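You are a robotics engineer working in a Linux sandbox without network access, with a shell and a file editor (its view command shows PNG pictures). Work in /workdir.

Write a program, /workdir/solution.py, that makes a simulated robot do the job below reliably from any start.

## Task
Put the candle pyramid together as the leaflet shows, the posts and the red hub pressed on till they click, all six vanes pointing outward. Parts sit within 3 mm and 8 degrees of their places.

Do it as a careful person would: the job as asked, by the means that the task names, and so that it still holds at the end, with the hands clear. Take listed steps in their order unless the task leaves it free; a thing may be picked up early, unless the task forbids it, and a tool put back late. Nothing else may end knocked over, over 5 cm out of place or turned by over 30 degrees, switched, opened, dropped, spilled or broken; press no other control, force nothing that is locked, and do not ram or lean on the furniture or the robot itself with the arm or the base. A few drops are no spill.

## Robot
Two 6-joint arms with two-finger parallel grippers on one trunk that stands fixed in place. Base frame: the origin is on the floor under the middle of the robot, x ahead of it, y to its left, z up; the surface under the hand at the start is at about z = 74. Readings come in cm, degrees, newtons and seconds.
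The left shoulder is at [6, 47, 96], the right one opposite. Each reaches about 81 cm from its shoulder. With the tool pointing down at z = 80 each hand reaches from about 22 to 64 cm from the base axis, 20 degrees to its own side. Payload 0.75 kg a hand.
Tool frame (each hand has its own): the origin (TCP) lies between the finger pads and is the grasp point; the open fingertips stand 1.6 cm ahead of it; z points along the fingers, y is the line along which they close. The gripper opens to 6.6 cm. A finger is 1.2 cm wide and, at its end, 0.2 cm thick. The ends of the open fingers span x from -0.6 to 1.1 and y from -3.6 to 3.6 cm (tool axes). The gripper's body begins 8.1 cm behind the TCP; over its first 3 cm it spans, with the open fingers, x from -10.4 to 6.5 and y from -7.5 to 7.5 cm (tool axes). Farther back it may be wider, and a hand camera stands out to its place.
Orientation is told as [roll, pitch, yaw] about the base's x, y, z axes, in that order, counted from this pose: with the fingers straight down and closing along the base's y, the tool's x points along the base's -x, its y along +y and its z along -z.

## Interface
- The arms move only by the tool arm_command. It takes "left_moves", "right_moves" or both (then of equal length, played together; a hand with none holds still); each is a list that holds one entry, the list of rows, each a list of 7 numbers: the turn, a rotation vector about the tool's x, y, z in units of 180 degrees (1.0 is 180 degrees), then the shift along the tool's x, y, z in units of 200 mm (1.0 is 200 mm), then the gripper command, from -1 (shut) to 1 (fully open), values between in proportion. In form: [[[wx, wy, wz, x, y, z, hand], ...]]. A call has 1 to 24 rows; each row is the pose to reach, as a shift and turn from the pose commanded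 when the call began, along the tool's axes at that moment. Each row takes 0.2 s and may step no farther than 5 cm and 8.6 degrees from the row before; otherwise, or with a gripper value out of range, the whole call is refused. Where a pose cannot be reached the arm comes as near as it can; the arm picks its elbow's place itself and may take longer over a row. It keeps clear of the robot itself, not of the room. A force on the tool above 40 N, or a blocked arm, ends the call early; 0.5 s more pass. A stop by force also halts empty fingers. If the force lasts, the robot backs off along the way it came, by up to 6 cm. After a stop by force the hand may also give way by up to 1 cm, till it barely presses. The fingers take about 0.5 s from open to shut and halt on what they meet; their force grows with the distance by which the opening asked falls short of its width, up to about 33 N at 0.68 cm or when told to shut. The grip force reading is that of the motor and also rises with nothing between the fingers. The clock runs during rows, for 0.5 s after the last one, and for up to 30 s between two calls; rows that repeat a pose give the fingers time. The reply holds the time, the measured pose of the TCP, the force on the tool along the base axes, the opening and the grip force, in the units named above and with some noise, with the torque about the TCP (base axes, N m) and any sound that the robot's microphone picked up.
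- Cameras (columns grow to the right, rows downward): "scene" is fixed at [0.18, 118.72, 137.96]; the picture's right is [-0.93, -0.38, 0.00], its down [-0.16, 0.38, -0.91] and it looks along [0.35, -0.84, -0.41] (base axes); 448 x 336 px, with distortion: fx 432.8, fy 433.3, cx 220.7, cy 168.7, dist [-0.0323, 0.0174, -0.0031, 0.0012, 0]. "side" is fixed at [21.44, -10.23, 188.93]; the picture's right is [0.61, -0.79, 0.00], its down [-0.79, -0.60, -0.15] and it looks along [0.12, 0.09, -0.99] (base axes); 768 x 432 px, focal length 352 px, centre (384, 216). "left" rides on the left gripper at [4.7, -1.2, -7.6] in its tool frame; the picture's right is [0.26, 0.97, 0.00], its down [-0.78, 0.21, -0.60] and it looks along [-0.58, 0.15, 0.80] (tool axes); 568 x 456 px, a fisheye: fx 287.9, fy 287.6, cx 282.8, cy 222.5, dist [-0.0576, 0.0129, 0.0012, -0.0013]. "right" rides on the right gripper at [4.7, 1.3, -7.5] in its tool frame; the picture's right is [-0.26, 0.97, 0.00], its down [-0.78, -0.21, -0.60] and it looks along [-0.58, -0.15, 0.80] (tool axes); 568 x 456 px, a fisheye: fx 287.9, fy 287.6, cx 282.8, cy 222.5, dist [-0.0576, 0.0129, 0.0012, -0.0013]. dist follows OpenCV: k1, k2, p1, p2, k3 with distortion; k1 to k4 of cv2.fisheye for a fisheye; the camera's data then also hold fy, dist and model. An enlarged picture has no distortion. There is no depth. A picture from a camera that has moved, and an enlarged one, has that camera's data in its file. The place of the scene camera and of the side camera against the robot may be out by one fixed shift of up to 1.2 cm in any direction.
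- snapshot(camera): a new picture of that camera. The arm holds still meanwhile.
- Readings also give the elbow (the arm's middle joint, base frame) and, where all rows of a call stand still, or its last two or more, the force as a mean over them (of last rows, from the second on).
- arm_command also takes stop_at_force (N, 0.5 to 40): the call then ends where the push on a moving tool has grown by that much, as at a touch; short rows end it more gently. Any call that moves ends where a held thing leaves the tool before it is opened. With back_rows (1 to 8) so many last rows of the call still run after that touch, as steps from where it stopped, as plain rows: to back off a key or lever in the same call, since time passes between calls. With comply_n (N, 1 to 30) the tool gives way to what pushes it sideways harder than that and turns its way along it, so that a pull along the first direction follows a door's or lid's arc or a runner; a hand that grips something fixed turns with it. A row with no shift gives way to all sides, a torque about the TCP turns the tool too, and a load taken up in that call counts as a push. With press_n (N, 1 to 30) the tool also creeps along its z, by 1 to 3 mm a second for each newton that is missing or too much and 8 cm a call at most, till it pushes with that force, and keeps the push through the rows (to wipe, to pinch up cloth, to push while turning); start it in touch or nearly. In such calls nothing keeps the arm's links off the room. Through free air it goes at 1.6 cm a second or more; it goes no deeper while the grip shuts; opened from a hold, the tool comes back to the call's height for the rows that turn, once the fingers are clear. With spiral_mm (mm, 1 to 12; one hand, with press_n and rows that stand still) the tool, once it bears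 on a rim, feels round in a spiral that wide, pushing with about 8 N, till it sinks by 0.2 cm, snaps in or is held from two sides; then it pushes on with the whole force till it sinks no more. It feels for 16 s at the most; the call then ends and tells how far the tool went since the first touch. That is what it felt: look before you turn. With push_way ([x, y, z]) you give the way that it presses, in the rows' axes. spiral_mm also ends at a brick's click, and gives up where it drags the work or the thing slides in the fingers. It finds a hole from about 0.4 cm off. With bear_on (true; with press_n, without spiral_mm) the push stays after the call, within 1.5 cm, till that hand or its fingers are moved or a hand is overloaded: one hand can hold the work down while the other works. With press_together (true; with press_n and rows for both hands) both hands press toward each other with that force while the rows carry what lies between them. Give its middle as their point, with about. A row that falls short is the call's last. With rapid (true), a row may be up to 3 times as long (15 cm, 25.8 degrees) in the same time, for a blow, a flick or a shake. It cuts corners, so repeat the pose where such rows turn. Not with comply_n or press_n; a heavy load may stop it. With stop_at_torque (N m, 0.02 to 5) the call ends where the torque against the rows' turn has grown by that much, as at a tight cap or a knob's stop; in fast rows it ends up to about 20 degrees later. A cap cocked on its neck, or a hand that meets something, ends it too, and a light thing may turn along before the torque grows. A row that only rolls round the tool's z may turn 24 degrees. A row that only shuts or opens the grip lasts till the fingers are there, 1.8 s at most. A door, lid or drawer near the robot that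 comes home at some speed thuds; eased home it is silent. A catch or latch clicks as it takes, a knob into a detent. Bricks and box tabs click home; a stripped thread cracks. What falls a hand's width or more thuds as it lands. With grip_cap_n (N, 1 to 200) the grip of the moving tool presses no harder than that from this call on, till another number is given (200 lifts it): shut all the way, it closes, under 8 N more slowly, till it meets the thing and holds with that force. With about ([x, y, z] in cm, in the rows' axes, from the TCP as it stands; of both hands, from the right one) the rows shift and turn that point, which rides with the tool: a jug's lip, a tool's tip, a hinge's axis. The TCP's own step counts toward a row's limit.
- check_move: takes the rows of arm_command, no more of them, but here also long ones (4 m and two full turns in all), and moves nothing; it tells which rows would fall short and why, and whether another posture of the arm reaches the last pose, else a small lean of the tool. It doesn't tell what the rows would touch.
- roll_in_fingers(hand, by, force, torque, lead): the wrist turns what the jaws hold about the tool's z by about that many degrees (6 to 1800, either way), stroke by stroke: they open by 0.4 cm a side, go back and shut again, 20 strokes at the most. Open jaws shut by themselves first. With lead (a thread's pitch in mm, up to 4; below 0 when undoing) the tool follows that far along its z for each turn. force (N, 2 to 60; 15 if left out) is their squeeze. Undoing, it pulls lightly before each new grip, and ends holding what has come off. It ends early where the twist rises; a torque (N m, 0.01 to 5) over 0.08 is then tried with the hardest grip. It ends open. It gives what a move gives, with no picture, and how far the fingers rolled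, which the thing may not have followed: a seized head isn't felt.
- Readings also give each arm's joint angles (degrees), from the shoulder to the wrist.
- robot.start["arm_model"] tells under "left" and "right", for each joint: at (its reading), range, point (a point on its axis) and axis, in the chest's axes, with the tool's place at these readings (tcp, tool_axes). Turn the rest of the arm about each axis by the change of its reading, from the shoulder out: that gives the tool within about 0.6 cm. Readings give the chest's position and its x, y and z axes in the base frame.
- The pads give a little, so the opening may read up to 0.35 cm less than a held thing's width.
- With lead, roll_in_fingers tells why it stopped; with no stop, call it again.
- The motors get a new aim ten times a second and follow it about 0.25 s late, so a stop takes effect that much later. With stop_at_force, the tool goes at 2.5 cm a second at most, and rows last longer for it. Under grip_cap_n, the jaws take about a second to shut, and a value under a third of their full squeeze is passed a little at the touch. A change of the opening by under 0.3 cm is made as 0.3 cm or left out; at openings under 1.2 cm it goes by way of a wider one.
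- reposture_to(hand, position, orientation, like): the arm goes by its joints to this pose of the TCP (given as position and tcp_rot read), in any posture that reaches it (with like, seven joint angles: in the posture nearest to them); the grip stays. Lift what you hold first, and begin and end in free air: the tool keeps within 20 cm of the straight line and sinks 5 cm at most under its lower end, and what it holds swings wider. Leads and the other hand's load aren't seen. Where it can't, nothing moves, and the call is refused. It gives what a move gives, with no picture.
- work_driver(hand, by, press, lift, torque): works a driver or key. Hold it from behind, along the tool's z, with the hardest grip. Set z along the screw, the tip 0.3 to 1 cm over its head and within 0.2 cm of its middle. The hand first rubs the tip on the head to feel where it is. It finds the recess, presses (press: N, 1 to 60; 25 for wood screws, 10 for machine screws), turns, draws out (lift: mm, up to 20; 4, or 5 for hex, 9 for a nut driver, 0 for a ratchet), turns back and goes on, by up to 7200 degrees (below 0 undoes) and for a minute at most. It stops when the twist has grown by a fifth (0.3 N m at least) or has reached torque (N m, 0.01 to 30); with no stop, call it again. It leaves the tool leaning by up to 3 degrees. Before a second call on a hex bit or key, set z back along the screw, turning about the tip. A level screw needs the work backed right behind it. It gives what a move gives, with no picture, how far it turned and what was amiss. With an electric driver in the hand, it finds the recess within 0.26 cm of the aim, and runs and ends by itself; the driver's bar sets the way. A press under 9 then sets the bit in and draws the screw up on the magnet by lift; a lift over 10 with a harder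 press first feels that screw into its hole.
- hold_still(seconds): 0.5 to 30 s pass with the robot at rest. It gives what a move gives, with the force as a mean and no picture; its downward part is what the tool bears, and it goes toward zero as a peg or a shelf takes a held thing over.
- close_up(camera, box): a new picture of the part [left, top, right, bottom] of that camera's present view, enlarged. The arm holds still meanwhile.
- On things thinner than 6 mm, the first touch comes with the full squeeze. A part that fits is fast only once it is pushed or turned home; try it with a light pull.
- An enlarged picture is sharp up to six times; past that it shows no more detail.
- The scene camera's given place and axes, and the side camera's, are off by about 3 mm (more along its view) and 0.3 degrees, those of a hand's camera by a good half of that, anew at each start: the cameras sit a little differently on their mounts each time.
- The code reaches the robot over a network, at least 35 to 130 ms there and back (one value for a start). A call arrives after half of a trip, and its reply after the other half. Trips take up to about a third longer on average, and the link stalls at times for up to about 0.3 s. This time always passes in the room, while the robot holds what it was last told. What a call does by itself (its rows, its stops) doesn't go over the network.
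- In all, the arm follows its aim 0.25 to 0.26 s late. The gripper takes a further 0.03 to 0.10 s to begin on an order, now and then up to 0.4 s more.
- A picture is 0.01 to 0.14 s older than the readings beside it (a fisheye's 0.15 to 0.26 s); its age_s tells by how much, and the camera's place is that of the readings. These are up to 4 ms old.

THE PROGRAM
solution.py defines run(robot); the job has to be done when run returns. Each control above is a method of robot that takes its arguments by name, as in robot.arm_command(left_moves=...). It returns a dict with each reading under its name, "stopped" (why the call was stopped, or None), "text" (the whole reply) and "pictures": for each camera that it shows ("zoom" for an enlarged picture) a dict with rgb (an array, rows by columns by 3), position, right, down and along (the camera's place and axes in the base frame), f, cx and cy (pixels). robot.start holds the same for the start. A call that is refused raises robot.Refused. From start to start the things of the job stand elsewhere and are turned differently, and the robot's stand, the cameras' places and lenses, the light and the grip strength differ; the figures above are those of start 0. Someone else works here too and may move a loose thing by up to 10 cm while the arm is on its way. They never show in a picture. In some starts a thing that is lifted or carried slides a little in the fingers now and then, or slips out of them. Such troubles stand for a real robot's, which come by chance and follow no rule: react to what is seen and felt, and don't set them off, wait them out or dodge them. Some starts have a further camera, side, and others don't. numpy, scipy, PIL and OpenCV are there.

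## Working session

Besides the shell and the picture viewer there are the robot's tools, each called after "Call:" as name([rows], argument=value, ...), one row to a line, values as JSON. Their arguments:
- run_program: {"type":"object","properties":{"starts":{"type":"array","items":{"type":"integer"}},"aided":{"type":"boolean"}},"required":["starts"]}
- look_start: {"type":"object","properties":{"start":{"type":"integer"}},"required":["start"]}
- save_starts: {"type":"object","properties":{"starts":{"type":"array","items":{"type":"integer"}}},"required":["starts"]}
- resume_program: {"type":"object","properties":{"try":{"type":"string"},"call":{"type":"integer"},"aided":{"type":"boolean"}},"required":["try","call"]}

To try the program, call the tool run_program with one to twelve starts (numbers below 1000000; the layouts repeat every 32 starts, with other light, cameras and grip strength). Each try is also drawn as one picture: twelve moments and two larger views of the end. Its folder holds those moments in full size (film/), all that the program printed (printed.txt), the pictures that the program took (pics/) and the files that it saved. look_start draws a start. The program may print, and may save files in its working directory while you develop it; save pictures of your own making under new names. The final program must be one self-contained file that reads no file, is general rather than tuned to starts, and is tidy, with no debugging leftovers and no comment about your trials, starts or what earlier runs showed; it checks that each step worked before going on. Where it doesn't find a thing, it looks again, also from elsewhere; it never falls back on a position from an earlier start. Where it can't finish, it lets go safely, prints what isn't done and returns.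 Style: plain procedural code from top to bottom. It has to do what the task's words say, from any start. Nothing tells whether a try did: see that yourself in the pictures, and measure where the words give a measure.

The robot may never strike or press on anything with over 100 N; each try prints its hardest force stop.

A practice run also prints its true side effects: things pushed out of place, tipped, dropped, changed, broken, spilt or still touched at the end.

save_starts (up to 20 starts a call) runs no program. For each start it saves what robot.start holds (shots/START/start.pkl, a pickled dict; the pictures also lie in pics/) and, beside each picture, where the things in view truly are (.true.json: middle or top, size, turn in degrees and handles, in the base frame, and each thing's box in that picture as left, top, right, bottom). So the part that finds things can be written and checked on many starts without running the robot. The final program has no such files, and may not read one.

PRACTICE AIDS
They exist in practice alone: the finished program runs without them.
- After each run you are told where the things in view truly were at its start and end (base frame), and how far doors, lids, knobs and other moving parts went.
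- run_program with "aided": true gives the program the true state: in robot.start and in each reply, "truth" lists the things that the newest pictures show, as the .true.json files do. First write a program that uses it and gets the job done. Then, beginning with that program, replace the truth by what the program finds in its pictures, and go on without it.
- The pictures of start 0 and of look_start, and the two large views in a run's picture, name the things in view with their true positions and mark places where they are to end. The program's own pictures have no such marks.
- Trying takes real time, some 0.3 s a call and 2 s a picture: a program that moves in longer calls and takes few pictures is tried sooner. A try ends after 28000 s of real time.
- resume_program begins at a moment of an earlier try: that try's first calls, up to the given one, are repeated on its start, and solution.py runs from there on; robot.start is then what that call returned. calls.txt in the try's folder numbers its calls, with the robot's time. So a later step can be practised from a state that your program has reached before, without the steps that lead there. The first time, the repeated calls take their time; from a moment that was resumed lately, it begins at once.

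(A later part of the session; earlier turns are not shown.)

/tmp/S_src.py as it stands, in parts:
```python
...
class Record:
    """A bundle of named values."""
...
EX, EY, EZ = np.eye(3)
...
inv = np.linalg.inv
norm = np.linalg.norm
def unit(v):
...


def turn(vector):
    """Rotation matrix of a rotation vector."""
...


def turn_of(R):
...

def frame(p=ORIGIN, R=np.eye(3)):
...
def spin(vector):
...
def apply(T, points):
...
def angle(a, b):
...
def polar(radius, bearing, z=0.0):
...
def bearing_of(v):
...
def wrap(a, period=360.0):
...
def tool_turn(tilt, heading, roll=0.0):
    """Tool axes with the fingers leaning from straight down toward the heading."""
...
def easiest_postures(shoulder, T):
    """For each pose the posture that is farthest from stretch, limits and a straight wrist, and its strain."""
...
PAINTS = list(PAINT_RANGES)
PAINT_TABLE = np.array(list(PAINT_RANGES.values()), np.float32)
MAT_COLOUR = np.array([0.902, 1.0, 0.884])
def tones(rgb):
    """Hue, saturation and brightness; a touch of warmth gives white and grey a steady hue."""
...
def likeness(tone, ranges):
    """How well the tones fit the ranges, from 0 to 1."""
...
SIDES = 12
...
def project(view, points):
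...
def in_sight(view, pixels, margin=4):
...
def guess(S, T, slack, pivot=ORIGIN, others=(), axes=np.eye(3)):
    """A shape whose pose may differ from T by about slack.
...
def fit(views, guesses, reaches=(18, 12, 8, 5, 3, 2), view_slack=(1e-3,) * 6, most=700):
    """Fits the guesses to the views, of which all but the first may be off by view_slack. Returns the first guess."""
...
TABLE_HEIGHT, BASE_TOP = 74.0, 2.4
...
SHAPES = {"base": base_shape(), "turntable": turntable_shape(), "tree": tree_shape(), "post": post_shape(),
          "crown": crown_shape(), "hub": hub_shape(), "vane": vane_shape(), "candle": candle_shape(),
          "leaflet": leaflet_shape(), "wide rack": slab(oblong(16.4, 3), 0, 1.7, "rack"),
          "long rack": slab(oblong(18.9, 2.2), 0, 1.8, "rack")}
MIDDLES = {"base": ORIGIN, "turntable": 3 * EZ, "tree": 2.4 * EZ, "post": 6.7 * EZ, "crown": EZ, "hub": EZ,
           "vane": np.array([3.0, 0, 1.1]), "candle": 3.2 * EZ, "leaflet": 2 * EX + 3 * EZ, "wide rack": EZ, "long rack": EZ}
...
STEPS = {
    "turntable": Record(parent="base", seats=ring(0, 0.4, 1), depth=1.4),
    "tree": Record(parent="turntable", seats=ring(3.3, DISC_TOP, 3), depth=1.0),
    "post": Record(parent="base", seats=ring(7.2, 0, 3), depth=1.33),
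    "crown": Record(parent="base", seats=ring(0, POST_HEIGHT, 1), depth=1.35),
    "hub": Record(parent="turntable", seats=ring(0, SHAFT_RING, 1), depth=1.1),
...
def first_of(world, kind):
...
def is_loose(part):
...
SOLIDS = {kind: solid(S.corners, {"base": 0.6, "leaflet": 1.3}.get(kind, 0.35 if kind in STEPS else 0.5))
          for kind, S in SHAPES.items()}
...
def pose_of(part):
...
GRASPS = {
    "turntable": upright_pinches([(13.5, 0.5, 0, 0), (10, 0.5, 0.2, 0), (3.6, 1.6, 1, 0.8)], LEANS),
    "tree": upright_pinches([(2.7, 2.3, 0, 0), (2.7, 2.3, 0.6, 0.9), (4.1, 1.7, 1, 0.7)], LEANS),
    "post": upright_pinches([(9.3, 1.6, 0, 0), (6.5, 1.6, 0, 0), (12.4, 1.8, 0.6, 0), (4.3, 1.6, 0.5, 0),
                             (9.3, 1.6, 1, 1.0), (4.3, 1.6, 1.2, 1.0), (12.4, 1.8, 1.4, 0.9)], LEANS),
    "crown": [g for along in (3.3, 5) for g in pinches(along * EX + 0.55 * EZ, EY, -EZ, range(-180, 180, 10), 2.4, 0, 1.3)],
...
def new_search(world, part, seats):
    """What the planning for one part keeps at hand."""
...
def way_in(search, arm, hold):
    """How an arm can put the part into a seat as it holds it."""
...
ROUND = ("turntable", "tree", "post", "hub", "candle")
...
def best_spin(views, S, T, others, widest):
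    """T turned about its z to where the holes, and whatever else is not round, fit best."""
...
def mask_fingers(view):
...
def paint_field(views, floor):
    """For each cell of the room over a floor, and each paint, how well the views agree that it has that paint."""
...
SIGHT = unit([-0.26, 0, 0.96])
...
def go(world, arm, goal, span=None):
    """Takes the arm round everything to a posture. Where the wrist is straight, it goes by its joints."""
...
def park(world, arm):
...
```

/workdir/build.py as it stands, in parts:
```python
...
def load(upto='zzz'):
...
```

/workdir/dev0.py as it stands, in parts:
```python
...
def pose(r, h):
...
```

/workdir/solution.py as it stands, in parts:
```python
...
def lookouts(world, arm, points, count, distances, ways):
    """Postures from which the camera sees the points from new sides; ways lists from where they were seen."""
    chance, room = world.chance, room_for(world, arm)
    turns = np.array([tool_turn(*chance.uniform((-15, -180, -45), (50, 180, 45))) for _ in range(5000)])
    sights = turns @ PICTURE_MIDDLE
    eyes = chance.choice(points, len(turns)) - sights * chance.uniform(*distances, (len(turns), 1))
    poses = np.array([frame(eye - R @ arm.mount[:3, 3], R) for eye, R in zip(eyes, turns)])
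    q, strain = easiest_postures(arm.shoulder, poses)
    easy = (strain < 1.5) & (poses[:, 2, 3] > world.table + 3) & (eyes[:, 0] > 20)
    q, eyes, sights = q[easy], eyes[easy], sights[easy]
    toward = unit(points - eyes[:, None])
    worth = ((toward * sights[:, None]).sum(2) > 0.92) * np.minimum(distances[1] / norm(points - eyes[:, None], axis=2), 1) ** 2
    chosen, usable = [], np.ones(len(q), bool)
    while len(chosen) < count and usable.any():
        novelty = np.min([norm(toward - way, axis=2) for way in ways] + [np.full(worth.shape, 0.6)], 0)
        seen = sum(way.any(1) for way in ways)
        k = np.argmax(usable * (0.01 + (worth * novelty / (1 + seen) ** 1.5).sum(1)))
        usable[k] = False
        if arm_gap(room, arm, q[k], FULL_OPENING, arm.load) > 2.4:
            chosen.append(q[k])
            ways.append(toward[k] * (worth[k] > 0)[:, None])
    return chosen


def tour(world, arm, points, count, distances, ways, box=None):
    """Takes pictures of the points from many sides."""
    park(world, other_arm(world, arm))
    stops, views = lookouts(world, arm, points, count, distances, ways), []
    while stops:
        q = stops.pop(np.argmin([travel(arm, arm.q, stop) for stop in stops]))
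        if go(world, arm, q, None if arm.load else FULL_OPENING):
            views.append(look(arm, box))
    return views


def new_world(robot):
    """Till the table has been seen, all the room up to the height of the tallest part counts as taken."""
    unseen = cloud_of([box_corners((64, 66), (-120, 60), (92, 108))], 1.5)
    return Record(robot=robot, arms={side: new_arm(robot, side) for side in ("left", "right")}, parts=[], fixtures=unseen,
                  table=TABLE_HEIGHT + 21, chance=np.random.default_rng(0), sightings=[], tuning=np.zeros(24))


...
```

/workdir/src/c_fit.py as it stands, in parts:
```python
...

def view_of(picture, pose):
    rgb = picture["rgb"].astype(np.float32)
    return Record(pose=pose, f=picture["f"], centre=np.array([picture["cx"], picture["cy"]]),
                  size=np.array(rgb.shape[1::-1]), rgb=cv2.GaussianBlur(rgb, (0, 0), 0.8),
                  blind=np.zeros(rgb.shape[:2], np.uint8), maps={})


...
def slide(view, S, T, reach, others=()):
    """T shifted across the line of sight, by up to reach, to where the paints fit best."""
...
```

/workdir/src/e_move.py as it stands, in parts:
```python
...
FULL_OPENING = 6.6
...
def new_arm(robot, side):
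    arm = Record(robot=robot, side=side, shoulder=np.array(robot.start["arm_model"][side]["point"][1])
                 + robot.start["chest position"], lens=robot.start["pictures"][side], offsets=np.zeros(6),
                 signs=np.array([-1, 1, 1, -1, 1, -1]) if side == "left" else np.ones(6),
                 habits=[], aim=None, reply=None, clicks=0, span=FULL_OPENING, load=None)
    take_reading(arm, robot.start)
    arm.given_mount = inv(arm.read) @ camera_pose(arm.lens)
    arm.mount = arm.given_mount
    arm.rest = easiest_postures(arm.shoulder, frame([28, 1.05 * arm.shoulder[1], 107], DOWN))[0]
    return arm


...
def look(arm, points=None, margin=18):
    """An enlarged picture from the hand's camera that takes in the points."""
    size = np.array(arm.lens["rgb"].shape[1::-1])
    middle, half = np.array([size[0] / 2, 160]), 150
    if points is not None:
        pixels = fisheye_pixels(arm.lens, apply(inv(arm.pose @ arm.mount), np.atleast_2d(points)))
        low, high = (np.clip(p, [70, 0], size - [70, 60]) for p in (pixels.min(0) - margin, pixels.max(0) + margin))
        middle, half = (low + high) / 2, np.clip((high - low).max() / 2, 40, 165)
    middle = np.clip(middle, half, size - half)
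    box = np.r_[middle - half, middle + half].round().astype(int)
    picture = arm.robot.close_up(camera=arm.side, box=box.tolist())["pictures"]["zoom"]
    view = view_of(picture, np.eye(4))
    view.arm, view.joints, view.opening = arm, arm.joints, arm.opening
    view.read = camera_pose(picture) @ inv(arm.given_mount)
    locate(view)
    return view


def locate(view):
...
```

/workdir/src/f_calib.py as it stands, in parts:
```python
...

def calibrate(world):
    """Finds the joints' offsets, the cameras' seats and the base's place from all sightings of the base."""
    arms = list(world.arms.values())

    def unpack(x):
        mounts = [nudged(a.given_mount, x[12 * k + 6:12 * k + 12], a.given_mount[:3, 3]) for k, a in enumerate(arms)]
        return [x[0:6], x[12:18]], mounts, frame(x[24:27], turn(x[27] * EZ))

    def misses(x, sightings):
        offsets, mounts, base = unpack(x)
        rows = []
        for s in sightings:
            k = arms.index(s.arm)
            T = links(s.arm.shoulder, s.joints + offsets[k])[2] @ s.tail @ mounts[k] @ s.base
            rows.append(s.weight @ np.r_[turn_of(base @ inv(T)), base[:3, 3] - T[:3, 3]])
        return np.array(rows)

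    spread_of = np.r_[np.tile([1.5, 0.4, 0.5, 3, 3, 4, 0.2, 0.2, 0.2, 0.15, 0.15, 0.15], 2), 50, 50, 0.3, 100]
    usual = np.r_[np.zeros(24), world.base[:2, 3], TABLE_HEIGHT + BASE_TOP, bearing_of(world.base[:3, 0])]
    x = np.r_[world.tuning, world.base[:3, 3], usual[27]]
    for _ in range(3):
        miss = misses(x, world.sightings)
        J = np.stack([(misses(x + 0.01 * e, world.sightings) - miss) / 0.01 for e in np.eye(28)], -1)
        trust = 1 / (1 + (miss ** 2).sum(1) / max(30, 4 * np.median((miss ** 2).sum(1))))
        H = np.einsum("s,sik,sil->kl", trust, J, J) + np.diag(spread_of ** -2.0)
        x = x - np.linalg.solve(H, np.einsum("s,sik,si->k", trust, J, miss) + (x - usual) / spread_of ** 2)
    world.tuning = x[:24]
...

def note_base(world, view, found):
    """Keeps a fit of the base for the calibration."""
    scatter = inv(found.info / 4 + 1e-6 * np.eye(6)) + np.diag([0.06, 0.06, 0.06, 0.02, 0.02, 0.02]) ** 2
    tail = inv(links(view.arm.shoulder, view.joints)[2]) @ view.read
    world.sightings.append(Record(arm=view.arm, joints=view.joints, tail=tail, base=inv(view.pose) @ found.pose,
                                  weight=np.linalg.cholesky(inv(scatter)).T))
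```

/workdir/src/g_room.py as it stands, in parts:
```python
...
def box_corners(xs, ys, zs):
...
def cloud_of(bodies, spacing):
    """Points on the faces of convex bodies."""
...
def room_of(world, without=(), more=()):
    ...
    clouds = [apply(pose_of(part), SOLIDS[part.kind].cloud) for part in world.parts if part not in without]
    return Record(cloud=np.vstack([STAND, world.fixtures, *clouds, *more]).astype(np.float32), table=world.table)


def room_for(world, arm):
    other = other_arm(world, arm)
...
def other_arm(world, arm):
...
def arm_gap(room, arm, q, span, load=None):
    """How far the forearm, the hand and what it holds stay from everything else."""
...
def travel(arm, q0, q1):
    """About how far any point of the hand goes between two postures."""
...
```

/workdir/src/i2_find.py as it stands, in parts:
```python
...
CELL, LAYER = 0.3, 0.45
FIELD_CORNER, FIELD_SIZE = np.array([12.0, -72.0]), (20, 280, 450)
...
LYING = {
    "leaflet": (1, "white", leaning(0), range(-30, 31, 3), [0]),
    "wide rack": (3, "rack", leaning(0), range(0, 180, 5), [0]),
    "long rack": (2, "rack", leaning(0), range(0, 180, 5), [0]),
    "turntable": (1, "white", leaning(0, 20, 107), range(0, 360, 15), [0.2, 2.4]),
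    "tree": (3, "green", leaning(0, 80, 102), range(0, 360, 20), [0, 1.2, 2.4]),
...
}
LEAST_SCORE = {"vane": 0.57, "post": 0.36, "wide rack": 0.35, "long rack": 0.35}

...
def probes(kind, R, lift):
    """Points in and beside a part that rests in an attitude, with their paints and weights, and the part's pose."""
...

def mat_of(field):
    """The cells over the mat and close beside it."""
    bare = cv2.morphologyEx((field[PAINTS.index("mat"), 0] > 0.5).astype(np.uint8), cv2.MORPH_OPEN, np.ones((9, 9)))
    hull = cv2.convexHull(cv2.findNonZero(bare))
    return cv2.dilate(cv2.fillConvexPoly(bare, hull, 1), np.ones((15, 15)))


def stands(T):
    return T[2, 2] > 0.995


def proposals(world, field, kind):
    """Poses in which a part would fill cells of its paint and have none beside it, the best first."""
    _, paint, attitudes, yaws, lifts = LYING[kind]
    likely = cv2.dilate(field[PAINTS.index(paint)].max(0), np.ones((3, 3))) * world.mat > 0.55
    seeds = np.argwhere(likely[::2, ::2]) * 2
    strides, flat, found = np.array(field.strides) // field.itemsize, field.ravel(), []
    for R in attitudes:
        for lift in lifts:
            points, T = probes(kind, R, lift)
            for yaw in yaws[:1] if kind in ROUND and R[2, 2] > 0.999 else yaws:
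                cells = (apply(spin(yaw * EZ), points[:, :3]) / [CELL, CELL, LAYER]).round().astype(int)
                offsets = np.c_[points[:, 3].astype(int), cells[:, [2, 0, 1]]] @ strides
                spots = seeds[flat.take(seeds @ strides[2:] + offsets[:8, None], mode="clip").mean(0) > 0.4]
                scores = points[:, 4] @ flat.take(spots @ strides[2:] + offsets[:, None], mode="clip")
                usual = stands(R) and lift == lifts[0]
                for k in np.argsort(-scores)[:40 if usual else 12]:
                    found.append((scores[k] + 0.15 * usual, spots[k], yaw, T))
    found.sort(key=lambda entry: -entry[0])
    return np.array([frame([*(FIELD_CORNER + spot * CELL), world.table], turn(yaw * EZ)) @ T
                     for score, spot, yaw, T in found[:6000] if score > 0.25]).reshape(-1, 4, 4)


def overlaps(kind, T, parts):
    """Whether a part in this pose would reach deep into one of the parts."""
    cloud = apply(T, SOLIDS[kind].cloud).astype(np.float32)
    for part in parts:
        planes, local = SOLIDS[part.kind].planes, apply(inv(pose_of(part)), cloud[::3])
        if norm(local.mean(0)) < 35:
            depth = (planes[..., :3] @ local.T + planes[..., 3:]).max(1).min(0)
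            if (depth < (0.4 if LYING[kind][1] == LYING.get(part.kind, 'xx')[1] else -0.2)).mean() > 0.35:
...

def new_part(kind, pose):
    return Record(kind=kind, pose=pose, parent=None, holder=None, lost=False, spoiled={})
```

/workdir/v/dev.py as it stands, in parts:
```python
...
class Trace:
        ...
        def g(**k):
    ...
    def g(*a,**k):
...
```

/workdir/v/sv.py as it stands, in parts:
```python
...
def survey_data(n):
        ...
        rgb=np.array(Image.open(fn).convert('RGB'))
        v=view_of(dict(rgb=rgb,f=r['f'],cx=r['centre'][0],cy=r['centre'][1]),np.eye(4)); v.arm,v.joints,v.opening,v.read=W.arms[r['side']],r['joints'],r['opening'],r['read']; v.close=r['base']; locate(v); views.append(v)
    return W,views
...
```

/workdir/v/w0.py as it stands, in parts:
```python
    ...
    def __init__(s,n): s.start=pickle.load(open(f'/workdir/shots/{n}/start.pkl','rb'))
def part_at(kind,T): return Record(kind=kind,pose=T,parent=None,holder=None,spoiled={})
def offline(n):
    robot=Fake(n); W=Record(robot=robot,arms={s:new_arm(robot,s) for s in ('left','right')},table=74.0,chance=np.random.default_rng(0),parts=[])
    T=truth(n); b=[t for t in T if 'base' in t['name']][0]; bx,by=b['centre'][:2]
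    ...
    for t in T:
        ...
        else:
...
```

```bash
cd /workdir && python3 - <<'E'
p='src/i2_find.py'; s=open(p).read()
a=s.index('def mat_of'); b=s.index('def new_part')
s=s[:a]+'''def mat_of(field):
    """The corners of the mat."""
    bare = cv2.morphologyEx((field[PAINTS.index("mat"), 0] > 0.5).astype(np.uint8), cv2.MORPH_OPEN, np.ones((9, 9)))
    cells = np.argwhere(bare)
    return FIELD_CORNER + CELL * np.array([cells.min(0), cells.max(0)])


def stands(T):
    return T[2, 2] > 0.995


def proposals(world, field, kind):
    """Poses in which a part would fill cells of its paint and have none beside it, the best first."""
    _, paint, attitudes, yaws, lifts = LYING[kind]
    likely = cv2.dilate(field[PAINTS.index(paint)].max(0), np.ones((3, 3)))
    for part in world.parts:
        if is_loose(part) and not part.lost and LYING[part.kind][1] == paint:
            for corners in SOLIDS[part.kind].bodies:
                cells = (apply(part.pose, corners)[:, :2] - FIELD_CORNER) / CELL
                cv2.fillConvexPoly(likely, cv2.convexHull(cells[:, ::-1].round().astype(np.int32)), 0)
    seeds = np.argwhere(likely[::2, ::2] > 0.55) * 2
    places = FIELD_CORNER + CELL * seeds
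    seeds = seeds[(places > world.mat[0] - 3).all(1) & (places < world.mat[1] + [20, 3]).all(1)]
    strides, flat, found = np.array(field.strides) // field.itemsize, field.ravel(), []
    for R in attitudes:
        for lift in lifts:
            points, T = probes(kind, R, lift)
            usual = stands(R) and lift == lifts[0]
            for yaw in yaws[:1] if kind in ROUND and stands(R) else yaws:
                cells = (apply(spin(yaw * EZ), points[:, :3]) / [CELL, CELL, LAYER]).round().astype(int)
                offsets = np.c_[points[:, 3].astype(int), cells[:, [2, 0, 1]]] @ strides
                spots = seeds[flat.take(seeds @ strides[2:] + offsets[:8, None], mode="clip").mean(0) > 0.4]
                scores = points[:, 4] @ flat.take(spots @ strides[2:] + offsets[:, None], mode="clip")
                for k in np.argsort(-scores)[:40 if usual else 12]:
                    found.append((scores[k] + 0.1 * usual, spots[k], yaw, T))
    found.sort(key=lambda entry: -entry[0])
    return np.array([frame([*(FIELD_CORNER + spot * CELL), world.table], turn(yaw * EZ)) @ T
                     for score, spot, yaw, T in found[:6000] if score > 0.25]).reshape(-1, 4, 4)


def overlaps(kind, T, parts):
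    """Whether a part in this pose would reach deep into one of the parts."""
    cloud = apply(T, SOLIDS[kind].cloud).astype(np.float32)
    for part in parts:
        planes, local = SOLIDS[part.kind].planes, apply(inv(pose_of(part)), cloud[::3])
        if norm(local.mean(0)) < 35:
            depth = (planes[..., :3] @ local.T + planes[..., 3:]).max(1).min(0)
            if (depth < (0.4 if part.kind[-4:] == kind[-4:] else -0.2)).mean() > 0.35:
                return True
    return False


def best_fit(world, views, kind, starts, known):
    """The best fit of a part, from several starting poses, to the nearest views."""
    middle, spot = MIDDLES[kind], apply(starts[0], MIDDLES[kind])
    views = [view for view in views if kind == "leaflet" or in_sight(view, project(view, spot))]
    views = sorted(views, key=lambda view: norm(view.pose[:3, 3] - spot))[:8]
    others = np.concatenate([np.zeros((0, SIDES + 4, 4))] + [SOLIDS[p.kind].planes @ inv(pose_of(p)) for p in known
                                                            if norm(pose_of(p)[:3, 3] - spot) < 16])
    slack = (10, 10, 10, 0.7, 0.7, 0.7) if kind in STEPS else (0.1, 0.1, 5, 1, 1, 0.05)

    def fitted(T):
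        return fit(views, [guess(SHAPES[kind], T, slack, middle, others)], (12, 8, 5, 3, 2), most=250)

    fits = [fitted(T) for T in starts]
    best = max(fits, key=lambda g: g.score)
    if kind == "vane":
        fits.append(fitted(best.pose @ frame(2.36 * EZ) @ spin(180 * EX)))
    if kind in ("post", "candle", "crown") and best.pose[2, 2] ** 2 > 0.9:
        upright = probes(kind, np.eye(3), LYING[kind][4][0])[1]
        R = turn(bearing_of(best.pose[:3, 0]) * EZ)
        fits.append(fitted(frame([*apply(best.pose, middle)[:2], world.table], R) @ upright))
    return max(fits, key=lambda g: g.score + 0.03 * stands(g.pose))


def find(world, views, field, kind, count):
    """Fits of up to so many parts of a kind that are not among the known ones."""
    known, least = [part for part in world.parts if not part.lost], LEAST_SCORE.get(kind, 0.42)
    poses, middle = proposals(world, field, kind), MIDDLES[kind]
    marks = np.array([middle, middle + 3 * EZ] + [middle + 3 * EX] * (kind not in ROUND))
    found, tries = [], 2 * count + 6
    while len(poses) and tries and sum(g.score > least + 0.05 for g in found) < count:
        places = marks @ poses[:, :3, :3].transpose(0, 2, 1) + poses[:, None, :3, 3]
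        near, starts = norm((places[:, 0] - places[0, 0])[:, :2], axis=1) < 2, []
        for k in np.flatnonzero(near):
            if len(starts) < 4 and all(norm(places[k] - places[j], axis=1).max() > 1.6 for j in starts):
                starts.append(k)
        starts, poses = poses[starts], poses[~near]
        if not overlaps(kind, starts[0], known):
            best, tries = best_fit(world, views, kind, starts, known), tries - 1
            if best.score > least and not overlaps(kind, best.pose, known):
                found.append(best)
                known.append(new_part(kind, best.pose))
    return sorted(found, key=lambda g: -g.score)[:count]


'''+s[b:]
s=s.replace('LEAST_SCORE = {"vane": 0.57, "post": 0.36, "wide rack": 0.35, "long rack": 0.35}','LEAST_SCORE = {"vane": 0.57, "candle": 0.6, "crown": 0.55, "hub": 0.5, "wide rack": 0.35, "long rack": 0.35}')
open(p,'w').write(s)
E
(./py v/t4.py 4 5 6 7 > /tmp/o2.txt 2>&1 &) ; ./py v/t4.py 0 1 2 3 2>&1 | tail -50; sleep 8; cat /tmp/o2.txt
```

```text
0 field 4.0
   leaflet   0.81 0.3s
   wide rack   0.65 0.54 0.51 1.1s
   long rack   0.65 0.63 1.0s
   turntable   0.65(0.2,0) 0.6s
   tree   0.64(0.3,0) 0.59(0.2,0) 0.58(0.4,0) 1.2s
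   post   0.58(0.4,0) 0.54(0.4,0) 0.54(0.3,0) 3.5s
   crown   0.81(0.4,0) 0.9s
   hub   0.63 0.4s
   vane   0.82(0.4,1) 0.81(0.3,2) 0.80(0.1,3) 0.79(0.4,2) 0.75(0.3,2) 0.73(0.2,1) 5.6s
   candle   0.80(0.6,0) 0.77(0.6,0) 0.73(0.6,0) 1.3s
1 field 3.5
   leaflet   0.93 0.4s
   wide rack   0.61 0.50 0.46 1.1s
   long rack   0.59 0.52 0.9s
   turntable   0.63(3.6,38) 0.6s
   tree   0.67(0.4,0) 0.66(0.3,1) 0.66(0.3,0) 1.1s
   post   0.60(0.3,0) 0.55(0.2,0) 0.53(0.2,0) 2.4s
   crown   0.81(0.4,0) 0.7s
   hub   0.74 0.5s
   vane   0.85(0.1,2) 0.84(0.1,3) 0.83(0.1,1) 0.78(0.3,1) 0.74(0.5,2) 0.72(0.5,3) 6.8s
   candle   0.82(0.5,0) 0.78(0.5,0) 0.73(0.6,0) 1.2s
2 field 3.8
   leaflet   0.96 0.5s
   wide rack   0.66 0.58 0.55 1.4s
   long rack   0.79 0.59 0.9s
   turntable   0.74(0.2,0) 0.6s
   tree   0.66(0.3,0) 0.65(0.2,0) 0.64(0.3,0) 1.2s
   post   0.59(0.2,0) 0.55(0.2,0) 0.54(0.2,0) 3.3s
   crown   0.79(0.2,0) 0.8s
   hub   0.74 0.6s
   vane   0.85(1.3,65) 0.82(0.1,2) 0.82(0.4,1) 0.81(0.4,1) 0.71(0.5,2) 0.66(0.1,3) 4.6s
   candle   0.88(0.6,0) 0.87(0.6,0) 0.86(0.5,0) 1.1s
3 field 2.7
   leaflet   0.90 0.4s
   wide rack   0.61 0.59 0.49 1.1s
   long rack   0.75 0.64 0.8s
   turntable   0.53(0.1,0) 0.6s
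   tree   0.70(0.0,0) 0.69(0.1,0) 0.55(0.1,1) 1.0s
   post   0.52(0.1,0) 0.52(0.1,0) 0.50(0.2,0) 2.4s
   crown   0.79(0.2,0) 0.8s
   hub   0.75 0.5s
   vane   0.80(0.4,1) 0.80(0.1,2) 0.79(0.7,0) 0.79(0.1,2) 0.74(0.4,1) 0.70(1.0,2) 5.2s
   candle   0.87(0.4,0) 0.87(0.5,0) 0.86(0.5,1) 1.0s
4 field 3.7
   leaflet   0.86 0.4s
   wide rack   0.65 0.64 0.49 1.0s
   long rack   0.64 0.63 0.9s
   turntable   0.60(0.3,0) 0.6s
   tree   0.65(0.3,1) 0.57(0.2,0) 0.56(0.2,0) 1.1s
   post   0.60(0.5,0) 0.56(0.4,0) 0.50(0.5,0) 2.1s
   crown   0.81(0.5,0) 0.9s
   hub   0.73 0.5s
   vane   0.84(0.3,1) 0.84(0.1,3) 0.83(0.3,2) 0.83(0.2,2) 0.82(0.4,1) 0.78(0.5,1) 4.9s
   candle   0.86(0.6,0) 0.80(0.6,0) 0.74(0.6,1) 0.9s
5 field 3.4
   leaflet   0.94 0.4s
   wide rack   0.66 0.59 0.56 1.2s
   long rack   0.69 0.57 1.0s
   turntable   0.66(0.1,0) 0.6s
   tree   0.80(0.1,144) 0.69(0.1,0) 0.66(0.1,0) 1.2s
   post   0.57(0.2,0) 0.57(0.2,0) 0.55(0.2,0) 3.0s
   crown   0.82(0.2,0) 1.0s
   hub   0.72 0.6s
   vane   0.86(0.4,1) 0.86(0.1,2) 0.86(0.1,2) 0.83(0.4,1) 0.82(0.2,3) 0.81(0.4,1) 4.4s
   candle   0.89(0.5,0) 0.89(0.5,0) 0.86(0.4,0) 0.8s
6 field 3.6
   leaflet   0.93 0.4s
   wide rack   0.63 0.62 0.61 1.2s
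   long rack   0.78 0.54 1.1s
   turntable   0.62(0.2,0) 0.6s
   tree   0.68(0.2,0) 0.64(0.1,0) 0.64(0.2,0) 1.0s
   post   0.59(0.3,0) 0.53(0.3,0) 0.51(0.3,0) 2.3s
   crown   0.80(0.3,0) 0.9s
   hub   0.74 0.5s
   vane   0.84(0.5,1) 0.83(0.2,3) 0.80(0.6,2) 0.78(0.2,3) 0.78(0.7,1) 0.75(1.0,1) 4.5s
   candle   0.90(0.5,0) 0.89(0.5,1) 0.86(0.5,0) 0.7s
7 field 3.0
   leaflet   0.92 0.3s
   wide rack   0.68 0.61 0.52 1.2s
   long rack   0.74 0.63 0.9s
   turntable   0.46(3.9,40) 3.4s
   tree   0.72(0.1,0) 0.56(0.3,1) 0.54(0.2,0) 1.2s
   post   0.55(0.2,0) 0.52(0.2,0) 0.47(0.2,0) 2.4s
   crown   0.75(0.3,0) 0.6s
   hub   0.76 0.5s
   vane   0.83(0.5,2) 0.82(0.2,3) 0.80(0.2,2) 0.80(0.2,3) 0.76(0.7,0) 0.65(0.8,0) 6.5s
   candle   0.89(0.6,0) 0.82(0.6,0) 0.79(0.5,0) 1.0s
```

```bash
cd /workdir && cat > src/n_survey.py <<'E'


# ------------------------------------------------------------ looking over the table

TABLE_SPOTS = np.array([(x, y, 76) for x in range(26, 81, 6) for y in range(-54, 49, 6)], float)
BASE_RIM = np.array([polar(11, bearing) for bearing in range(0, 360, 30)])


def new_world(robot):
    """Till the table has been seen, all the room up to the height of the tallest part counts as taken."""
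    unseen = cloud_of([box_corners((64, 66), (-120, 60), (92, 108))], 1.5)
    return Record(robot=robot, arms={side: new_arm(robot, side) for side in ("left", "right")}, parts=[], fixtures=unseen,
                  table=TABLE_HEIGHT, unknown=21, chance=np.random.default_rng(0), tuning=np.zeros(24))


def lookouts(world, arm, points, count, distances, ways):
    """Postures from which the camera sees the points from new sides; ways lists from where they were seen."""
    chance, room = world.chance, room_for(world, arm)
    turns = np.array([tool_turn(*angles) for angles in chance.uniform((-15, -180, -45), (55, 180, 45), (5000, 3))])
    sights = turns @ SIGHT
    eyes = chance.choice(points, len(turns)) - sights * chance.uniform(*distances, (len(turns), 1))
    poses = np.array([frame(eye - R @ arm.mount[:3, 3], R) for eye, R in zip(eyes, turns)])
    q, strain = easiest_postures(arm.shoulder, poses)
    easy = (strain < 1.5) & (poses[:, 2, 3] > room.table + 3) & (eyes[:, 0] > 20)
    q, eyes, sights = q[easy], eyes[easy], sights[easy]
    toward, nearness = unit(points - eyes[:, None]), distances[0] / norm(points - eyes[:, None], axis=2)
    worth = ((toward * sights[:, None]).sum(2) > 0.93) * np.minimum(1.4 * nearness, 1) ** 2
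    chosen, usable = [], np.ones(len(q), bool)
    while len(chosen) < count and usable.any():
        novelty = np.min([norm(toward - way, axis=2) for way in ways] + [np.full(worth.shape, 0.6)], 0)
        seen = sum(way.any(1) for way in ways)
        k = np.argmax(usable * (0.01 + (worth * novelty / (1 + seen) ** 1.5).sum(1)))
        usable[k] = False
        if arm_gap(room, arm, q[k], FULL_OPENING, arm.load) > 2.4:
            chosen.append(q[k])
            ways.append(toward[k] * (worth[k] > 0)[:, None])
    return chosen


def tour(world, arm, points, count, distances, ways, framed=None):
    """Takes pictures of the points from many sides."""
    park(world, other_arm(world, arm))
    stops, views = lookouts(world, arm, points, count, distances, ways), []
    while stops:
        q = stops.pop(np.argmin([travel(arm, arm.q, stop) for stop in stops]))
        if go(world, arm, q, None if arm.load else FULL_OPENING):
            views.append(look(arm, framed))
            mask_fingers(views[-1])
    return views


def balance_white(arm, views):
    """Takes the colour cast out of a camera's pictures, by the mat."""
    pixels = np.hstack([view.rgb[::6, ::6] for view in views])
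    colour = np.median(pixels[likeness(tones(pixels), PAINT_TABLE[PAINTS.index("mat")]) > 0.5], 0)
    gains = np.clip(np.nan_to_num(MAT_COLOUR * colour[1] / colour, nan=1), 0.9, 1.1).astype(np.float32)
    arm.gains = arm.gains * gains
    for view in views:
        view.rgb *= gains


def spot_base(views):
    """Where a brown disc of the base's size lies, or None."""
    brown = paint_field(views, TABLE_HEIGHT)[PAINTS.index("brown"), round(BASE_TOP / LAYER)]
    radius = norm(np.mgrid[-55:56, -55:56], axis=0) * CELL
    disc, beside = radius < 10, (radius > 13) & (radius < 16)
    fitting = cv2.filter2D(brown, -1, disc / disc.sum() - beside / beside.sum())
    cell = np.array(np.unravel_index(fitting.argmax(), fitting.shape))
    return frame([*(FIELD_CORNER + CELL * cell), TABLE_HEIGHT + BASE_TOP]) if fitting.max() > 0.4 else None


def tune_by_base(world, views, base):
    """Calibrates the arms by the views that show the base. Returns its pose, or None if too few do."""
    S, slack = SHAPES["base"], (4, 4, 6, 2, 2, 2)
    shares = [in_sight(view, project(view, apply(base, BASE_RIM))).mean() for view in views]
    showing = [views[k] for k in np.argsort(shares)[::-1] if shares[k] > 0.4]
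    bearings = [bearing_of(best_spin([view], S, fit([view], [guess(S, slide(view, S, base, 6), slack)]).pose, (), 60)[:3, 0])
                for view in showing[:7]]
    base = base @ spin(min(bearings, key=lambda b: abs(wrap(np.subtract(bearings, b), 120)).sum(), default=0) * EZ)
    for reach in (6, 3, 1):
        fits = [(view, fit([view], [guess(S, slide(view, S, base, reach), slack)])) for view in showing]
        sightings = [sighting(view, found) for view, found in fits if found.score > 0.45]
        if any(sum(s.arm is arm for s in sightings) < 4 for arm in world.arms.values()):
            return None
        base = calibrate(world, sightings, base)
        for view in views:
            locate(view)
    return base


def take_stock(world, views):
    """Adds the things that the views show and that are not yet known. Returns whether all are known."""
    field = paint_field(views, world.table)
    world.mat = mat_of(field) if len(world.parts) == 1 else world.mat
    for kind, (count, *_) in LYING.items():
        lost = [part for part in world.parts if part.kind == kind and part.lost]
        wanted = count - sum(part.kind == kind for part in world.parts) + len(lost)
        for found in find(world, views, field, kind, wanted) if wanted else []:
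            if lost:
                nearest = min(lost, key=lambda part: norm(part.pose[:3, 3] - found.pose[:3, 3]))
                lost.remove(nearest)
                world.parts.remove(nearest)
            world.parts.append(new_part(kind, found.pose))
    return all(sum(part.kind == kind and not part.lost for part in world.parts) == LYING[kind][0] for kind in STEPS)


def survey(world):
    """Looks over the table, calibrates by the base, and finds the parts. Returns whether the base was found."""
    views, ways = [], []
    for _ in range(3):
        for arm in world.arms.values():
            new = tour(world, arm, TABLE_SPOTS, 12, (30, 44), ways)
            if new:
                balance_white(arm, new)
            views += new
        base = None if world.parts else spot_base(views)
        if base is not None:
            for arm in list(world.arms.values())[::-1]:
                views += tour(world, arm, base[None, :3, 3], 5, (28, 50), [], apply(base, BASE_RIM))
            base = tune_by_base(world, views, base)
            world.parts = [] if base is None else [new_part("base", base)]
        if world.parts and take_stock(world, views):
            break
    if first_of(world, "leaflet"):
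        world.fixtures = np.zeros((0, 3))
    world.unknown = 0
    return bool(world.parts)
E
python3 - <<'E'
p='/workdir/src/f_calib.py'; s=open(p).read()
s=s.replace('''def calibrate(world):
    """Finds the joints' offsets, the cameras' seats and the base's place from all sightings of the base."""''','''def calibrate(world, sightings, base):
    """Finds the joints' offsets, the cameras' seats and the table's height. Returns the base's pose."""''')
s=s.replace("def misses(x, sightings):","def misses(x):").replace("misses(x, world.sightings)","misses(x)").replace("misses(x + 0.01 * e, world.sightings)","misses(x + 0.01 * e)")
s=s.replace("offsets, mounts, base = unpack(x)\n        rows","offsets, mounts, pose = unpack(x)\n        rows").replace("turn_of(base @ inv(T)), base[:3, 3] - T[:3, 3]","turn_of(pose @ inv(T)), pose[:3, 3] - T[:3, 3]")
s=s.replace("world.base","base").replace("    return np.sqrt((misses(x) ** 2).mean(1))\n","    return base\n")
s=s.replace('''def note_base(world, view, found):
    """Keeps a fit of the base for the calibration."""''','''def sighting(view, found):
    """What the calibration needs of a fit of the base."""''')
s=s.replace('''    world.sightings.append(Record(arm=view.arm, joints=view.joints, tail=tail, base=inv(view.pose) @ found.pose,
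                                  weight=np.linalg.cholesky(inv(scatter)).T))''','''    return Record(arm=view.arm, joints=view.joints, tail=tail, base=inv(view.pose) @ found.pose,
                  weight=np.linalg.cholesky(inv(scatter)).T)''')
open(p,'w').write(s)
p='/workdir/src/e_move.py'; s=open(p).read()
s=s.replace("span=FULL_OPENING, load=None)","span=FULL_OPENING, load=None, gains=np.ones(3, np.float32))")
s=s.replace("    view = view_of(picture, np.eye(4))\n","    view = view_of(picture, arm.gains)\n")
open(p,'w').write(s)
p='/workdir/src/c_fit.py'; s=open(p).read()
s=s.replace('''def view_of(picture, pose):
    rgb = picture["rgb"].astype(np.float32)
    return Record(pose=pose, f=''','''def view_of(picture, gains):
    rgb = picture["rgb"] * gains
    return Record(f=''')
open(p,'w').write(s)
p='/workdir/src/g_room.py'; s=open(p).read()
s=s.replace("table=world.table)\n\n\ndef room_for","table=world.table + world.unknown)\n\n\ndef room_for")
open(p,'w').write(s)
p='/workdir/v/sv.py'; s=open(p).read()
s=s.replace("cy=r['centre'][1]),np.eye(4))","cy=r['centre'][1]),np.ones(3,np.float32))")
open(p,'w').write(s)
E
cat src/f_calib.py | sed -n 3,45p; cat > v/t7.py <<'E'
from sv import *
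import S as M
old=pickle.load(open('v/cal2.pkl','rb'))
for n in map(int,sys.argv[1:]):
    W,V=survey_data(n); t=time.time()
    for v in V: mask_fingers(v)
    for a in W.arms.values(): balance_white(a,[v for v in V if v.arm is a])
    b=spot_base([v for v in V if not v.close]); print(n,'spot',b[:3,3],old[n][1][:3,3],bearing_of(old[n][1][:3,0]))
    _c=calibrate
    def c(w,s,b): r=_c(w,s,b); print('  ',[sum(x.arm is a for x in s) for a in w.arms.values()],r[:3,3],bearing_of(r[:3,0]).round(1)); return r
    M.calibrate=c
    b=tune_by_base(W,V,b); print('  ',W.tuning-old[n][0],'%.0fs'%(time.time()-t))
E
(./py v/t7.py 4 5 6 7 > /tmp/o2.txt 2>&1 &) ; ./py v/t7.py 0 1 2 3 2>&1 | tail -50; sleep 8; cat /tmp/o2.txt
```

```text
# ---------------------------------------------------------------- calibration

def calibrate(world, sightings, base):
    """Finds the joints' offsets, the cameras' seats and the table's height. Returns the base's pose."""
    arms = list(world.arms.values())

    def unpack(x):
        mounts = [nudged(a.given_mount, x[12 * k + 6:12 * k + 12], a.given_mount[:3, 3]) for k, a in enumerate(arms)]
        return [x[0:6], x[12:18]], mounts, frame(x[24:27], turn(x[27] * EZ))

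    def misses(x):
        offsets, mounts, pose = unpack(x)
        rows = []
        for s in sightings:
            k = arms.index(s.arm)
            T = links(s.arm.shoulder, s.joints + offsets[k])[2] @ s.tail @ mounts[k] @ s.base
            rows.append(s.weight @ np.r_[turn_of(pose @ inv(T)), pose[:3, 3] - T[:3, 3]])
        return np.array(rows)

    spread_of = np.r_[np.tile([1.5, 0.4, 0.5, 3, 3, 4, 0.2, 0.2, 0.2, 0.15, 0.15, 0.15], 2), 50, 50, 0.3, 100]
    usual = np.r_[np.zeros(24), base[:2, 3], TABLE_HEIGHT + BASE_TOP, bearing_of(base[:3, 0])]
    x = np.r_[world.tuning, base[:3, 3], usual[27]]
    for _ in range(3):
        miss = misses(x)
        J = np.stack([(misses(x + 0.01 * e) - miss) / 0.01 for e in np.eye(28)], -1)
        trust = 1 / (1 + (miss ** 2).sum(1) / max(30, 4 * np.median((miss ** 2).sum(1))))
        H = np.einsum("s,sik,sil->kl", trust, J, J) + np.diag(spread_of ** -2.0)
        x = x - np.linalg.solve(H, np.einsum("s,sik,si->k", trust, J, miss) + (x - usual) / spread_of ** 2)
    world.tuning = x[:24]
    offsets, mounts, base = unpack(x)
    world.table = base[2, 3] - BASE_TOP
    for arm, offset, mount in zip(arms, offsets, mounts):
        arm.offsets, arm.mount = offset, mount
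        take_reading(arm, arm.reply)
    return base


def sighting(view, found):
    """What the calibration needs of a fit of the base."""
    scatter = inv(found.info / 4 + 1e-6 * np.eye(6)) + np.diag([0.06, 0.06, 0.06, 0.02, 0.02, 0.02]) ** 2
    tail = inv(links(view.arm.shoulder, view.joints)[2]) @ view.read
    return Record(arm=view.arm, joints=view.joints, tail=tail, base=inv(view.pose) @ found.pose,
                  weight=np.linalg.cholesky(inv(scatter)).T)
0 spot [46.8  3.6 76.4] [46.34  4.34 76.31] -6.938153530237885
   [11, 11] [46.34  4.36 76.25] -7.0
   [11, 11] [46.34  4.36 76.24] -7.0
   [11, 11] [46.34  4.36 76.24] -7.0
   [ 0.03 -0.01  0.05 -0.01 -0.02  0.05 -0.03  0.    0.    0.02 -0.01  0.03 -0.    0.02  0.06  0.02 -0.09  0.05  0.05  0.03 -0.01 -0.02  0.04  0.01] 7s
1 spot [48.  -2.7 76.4] [46.58 -2.03 76.35] 0.33636089425156684
   [12, 13] [46.58 -2.06 76.31] 0.3
   [12, 13] [46.58 -2.06 76.32] 0.3
   [12, 13] [46.58 -2.06 76.32] 0.3
   [-0.02  0.05 -0.02  0.   -0.02 -0.04 -0.    0.    0.   -0.01 -0.01 -0.   -0.02  0.04  0.    0.    0.    0.01  0.05 -0.02 -0.    0.02  0.03  0.  ] 8s
2 spot [51.  -7.8 76.4] [52.86 -7.94 76.37] -3.435959078240307
   [10, 12] [52.87 -7.96 76.35] -3.4
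   [10, 12] [52.87 -7.96 76.34] -3.4
   [10, 12] [52.87 -7.96 76.34] -3.4
   [-0.02 -0.02  0.03  0.03 -0.03 -0.03  0.01  0.02 -0.   -0.01  0.01  0.03 -0.01 -0.01  0.04 -0.01 -0.03 -0.   -0.    0.01  0.   -0.01 -0.01  0.01] 7s
3 spot [ 55.2 -12.   76.4] [ 55.05 -11.19  76.36] 176.96425216853973
   [5, 12] [ 55.05 -11.19  76.18] -63.1
   [5, 12] [ 55.06 -11.19  76.17] -63.1
   [5, 12] [ 55.06 -11.19  76.18] -63.1
   [-0.01  0.17 -0.01  0.01 -0.06 -0.01 -0.02 -0.03 -0.    0.02  0.    0.01 -0.03  0.2  -0.06  0.03 -0.05  0.02  0.   -0.05 -0.    0.04  0.01  0.04] 7s
4 spot [42.6 -6.3 76.4] [41.44 -5.36 76.46] -5.0261735732876
   [11, 14] [41.42 -5.32 76.46] -5.0
   [11, 14] [41.41 -5.32 76.47] -5.0
   [11, 14] [41.41 -5.32 76.47] -5.0
   [ 0.01  0.03 -0.04 -0.02  0.08 -0.04 -0.05 -0.05  0.    0.04 -0.03 -0.02  0.06 -0.13  0.09 -0.   -0.04  0.07  0.01  0.04 -0.   -0.02  0.03  0.04] 7s
5 spot [48.   2.4 76.4] [48.17  3.41 76.37] 3.870223818071861
   [12, 12] [48.11  3.28 76.3 ] 3.8
   [12, 12] [48.11  3.29 76.3 ] 3.8
   [12, 12] [48.11  3.29 76.3 ] 3.8
   [-0.13 -0.    0.07  0.02 -0.11 -0.06  0.03  0.02 -0.   -0.02  0.01  0.05 -0.05  0.15 -0.14  0.02  0.17  0.02  0.08 -0.15 -0.01  0.13  0.06 -0.01] 7s
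6 spot [43.2 -4.5 76.4] [42.81 -6.39 76.5 ] -3.7033413739791863
   [11, 11] [42.76 -6.42 76.44] -3.8
   [11, 11] [42.77 -6.41 76.42] -3.8
   [11, 11] [42.75 -6.41 76.45] -3.8
   [-0.05  0.04  0.   -0.    0.    0.02  0.01 -0.01 -0.    0.01  0.01  0.01 -0.05  0.01  0.01  0.1   0.05  0.04  0.01 -0.04 -0.01  0.03  0.02  0.01] 7s
7 spot [44.4 -1.8 76.4] [42.29 -1.95 76.42] 179.37687179274246
   [11, 13] [42.35 -1.89 76.31] 59.3
   [12, 13] [42.33 -1.87 76.33] 59.3
   [12, 13] [42.33 -1.87 76.34] 59.3
   [ 0.1  -0.    0.09 -0.02 -0.04  0.25  0.04  0.   -0.01 -0.01  0.06  0.02  0.02 -0.04  0.08 -0.01 -0.13  0.04  0.    0.11 -0.   -0.07  0.01  0.07] 7s
```

```bash
cd /workdir && sed -i 's/for reach in (6, 3, 1):/for reach in (6, 2):/' src/n_survey.py && python3 - <<'E'
p='/workdir/v/w0.py'; s=open(p).read()
s=s.replace("table=74.0,","table=74.0,unknown=0,").replace("def part_at(kind,T): return Record(kind=kind,pose=T,parent=None,holder=None,spoiled={})","part_at=new_part")
open(p,'w').write(s)
E
cat > v/t8.py <<'E'
from w0 import *
for bx,by in ((42,-2),(46,4),(53,-8),(55,-11),(55,4)):
    W=offline(0); W.fixtures=np.zeros((0,3)); base=W.parts[0]; W.parts=[base,new_part('leaflet',frame([bx+19,by+1,74]))]
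    for kind,st in STEPS.items():
        if kind=='candle': break
        for seat in st.seats:
            p=new_part(kind,np.eye(4)); p.parent=first_of(W,st.parent); p.seat=seat; W.parts.append(p)
    c=new_part('candle',frame([30,-40,74])); out=[]
    for b in range(-180,180,15):
        base.pose=frame([bx,by,76.4],turn((b-60)*EZ)); s=new_search(W,c,STEPS['candle'].seats[:1])
        cs=[min((way_in(s,a,g).cost+g.cost,angle(g.pose[:3,2],-EZ)) for g in GRASPS['candle']) for a in W.arms.values()]
        out.append('%d:%s'%(b,'/'.join('-' if np.isinf(x[0]) else '%.1f(%d)'%x for x in cs)))
    print((bx,by),' '.join(out))
E
time ./py v/t8.py; ./py v/truth.py | cut -c1-200
```

```text
(42, -2) -180:0.1(85)/0.1(85) -165:0.9(65)/0.1(75) -150:1.1(65)/0.1(75) -135:1.6(65)/0.0(75) -120:3.1(65)/0.0(75) -105:-/0.0(75) -90:-/0.0(75) -75:-/0.0(75) -60:-/0.1(75) -45:-/0.2(85) -30:-/0.7(75) -15:-/1.9(75) 0:-/4.3(75) 15:2.6(65)/- 30:0.8(75)/- 45:0.2(75)/- 60:0.1(75)/- 75:0.0(75)/- 90:0.0(75)/- 105:0.0(75)/- 120:0.0(75)/1.9(65) 135:0.0(75)/1.3(65) 150:0.0(75)/1.1(65) 165:0.1(75)/1.0(65)
(46, 4) -180:0.0(75)/0.0(75) -165:0.1(65)/0.0(75) -150:0.4(65)/0.0(75) -135:0.7(65)/0.0(75) -120:1.6(65)/0.0(75) -105:4.0(65)/0.0(75) -90:-/0.0(75) -75:-/0.0(75) -60:-/0.1(75) -45:-/0.5(75) -30:-/1.8(75) -15:-/- 0:-/- 15:2.9(65)/- 30:1.0(75)/- 45:0.3(85)/- 60:0.1(75)/- 75:0.0(75)/- 90:0.0(75)/- 105:0.0(75)/- 120:0.0(75)/- 135:0.0(75)/2.0(65) 150:0.0(75)/0.7(65) 165:0.0(75)/0.3(65)
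(53, -8) -180:0.2(75)/0.0(75) -165:0.6(75)/0.0(75) -150:1.8(75)/0.0(75) -135:-/0.0(75) -120:-/0.0(75) -105:-/0.0(75) -90:-/0.0(75) -75:-/0.0(75) -60:-/0.2(75) -45:-/0.8(75) -30:-/2.5(85) -15:-/- 0:-/- 15:-/- 30:-/- 45:2.7(75)/- 60:1.0(75)/- 75:0.2(75)/- 90:0.1(75)/- 105:0.0(75)/3.3(65) 120:0.0(75)/1.1(75) 135:0.0(75)/0.5(75) 150:0.0(75)/0.1(85) 165:0.0(75)/0.0(75)
(55, -11) -180:0.9(75)/0.0(75) -165:1.9(75)/0.0(75) -150:-/0.0(75) -135:-/0.0(75) -120:-/0.0(75) -105:-/0.0(75) -90:-/0.0(75) -75:-/0.1(75) -60:-/0.3(75) -45:-/0.9(75) -30:-/2.9(75) -15:-/- 0:-/- 15:-/- 30:-/- 45:-/- 60:2.4(75)/- 75:1.2(75)/- 90:0.6(75)/- 105:0.3(75)/2.6(65) 120:0.2(75)/0.8(75) 135:0.2(75)/0.2(75) 150:0.2(75)/0.1(75) 165:0.4(75)/0.0(75)
(55, 4) -180:0.0(75)/0.0(75) -165:0.0(75)/0.0(75) -150:0.1(75)/0.0(75) -135:0.7(75)/0.0(75) -120:2.5(85)/0.0(75) -105:-/0.0(75) -90:-/0.0(75) -75:-/0.1(75) -60:-/0.9(75) -45:-/2.5(75) -30:-/- -15:-/- 0:-/- 15:-/- 30:4.3(75)/- 45:1.4(75)/- 60:0.4(75)/- 75:0.0(75)/- 90:0.0(75)/- 105:0.0(75)/- 120:0.0(75)/- 135:0.0(75)/3.0(75) 150:0.0(75)/1.0(75) 165:0.0(75)/0.2(75)
0 base [46.3, 4.2] -7.0 | va(49,-29)d46 t33 va(65,-26)d62 t76 va(69,-38)d64 t76 | [6, 3, 3, 1, 0]
1 base [47.0, -2.3] 0.0 | tu(60,17)d62 t22 va(52,-23)d51 t2 va(64,-22)d63 t76 va(43,-35)d38 t34 va(77,-31)d73 t76 va(44,-19)d46 t33 | [6, 3, 3, 1, 0]
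2 base [52.5, -8.3] -4.0 | cr(66,29)d62 t0 va(53,-31)d49 t147 va(57,-25)d55 t34 va(70,-36)d65 t76 | [6, 3, 3, 1, 0]
3 base [55.0, -11.3] 177.0 | tu(60,8)d66 t0 va(33,-30)d32 t90 va(50,-43)d44 t33 va(57,-47)d51 t2 va(66,-49)d60 t90 | [6, 3, 3, 1, 0]
4 base [41.8, -5.5] -6.0 | va(47,-28)d45 t2 va(54,-24)d53 t33 va(40,-42)d34 t2 va(53,-41)d47 t34 | [6, 3, 3, 1, 0]
5 base [48.5, 3.4] 4.0 | tr(45,16)d49 t96 va(45,-18)d48 t2 va(52,-18)d54 t2 va(74,-38)d68 t76 va(59,-32)d54 t2 | [6, 3, 3, 1, 0]
6 base [42.8, -6.1] -3.0 | va(40,-28)d38 t2 va(47,-28)d45 t2 va(49,-47)d43 t90 | [6, 3, 3, 1, 0]
7 base [43.4, -2.1] 179.0 | tu(49,15)d53 t21 tr(57,5)d66 t0 cr(67,34)d62 t0 va(45,-23)d45 t2 va(52,-23)d51 t2 va(59,-23)d58 t2 va(29,-41)d24 t90 va(62,-35)d57 t90 | [6, 3, 3, 1, 0]
8 base [42.0, -7.3] 0.0 | va(42,-24)d42 t34 va(36,-43)d30 t90 | [6, 3, 3, 1, 0]
9 base [44.9, 2.5] 8.0 | tr(62,12)d66 t0 tr(64,0)d74 t0 va(55,-18)d57 t33 va(64,-11)d68 t32 va(50,-32)d46 t2 va(74,-25)d71 t76 va(70,-37)d64 t76 | [6, 3, 3, 1, 0]
10 base [49.4, -0.4] 1.0 | cr(67,35)d62 t0 va(44,-23)d45 t33 va(52,-23)d51 t2 va(59,-23)d58 t2 va(49,-43)d43 t90 va(41,-30)d39 t90 va(61,-31)d57 t10 | [6, 3, 3, 1, 0]
11 base [42.0, -7.3] 0.0 | tu(56,12)d60 t21 va(37,-38)d32 t37 | [6, 3, 3, 1, 0]
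12 base [52.8, 2.8] 1.0 | va(72,-22)d70 t76 va(56,-12)d61 t9 va(64,-32)d59 t2 | [6, 3, 3, 1, 0]
13 base [45.7, -7.3] 1.0 | va(54,-25)d52 t33 | [6, 3, 3, 1, 0]
14 base [49.8, -0.5] 2.0 | va(71,-38)d65 t76 va(55,-22)d55 t36 va(52,-37)d46 t2 va(59,-37)d53 t2 | [6, 3, 3, 1, 0]
15 base [48.4, -2.3] -2.0 | tu(62,17)d63 t21 va(31,-5)d48 t90 va(52,-20)d53 t38 va(73,-38)d68 t76 va(41,-42)d36 t90 va(64,-42)d58 t90 | [6, 3, 3, 1, 0]
real	3m56.311s
user	3m52.301s
sys	0m0.491s
```

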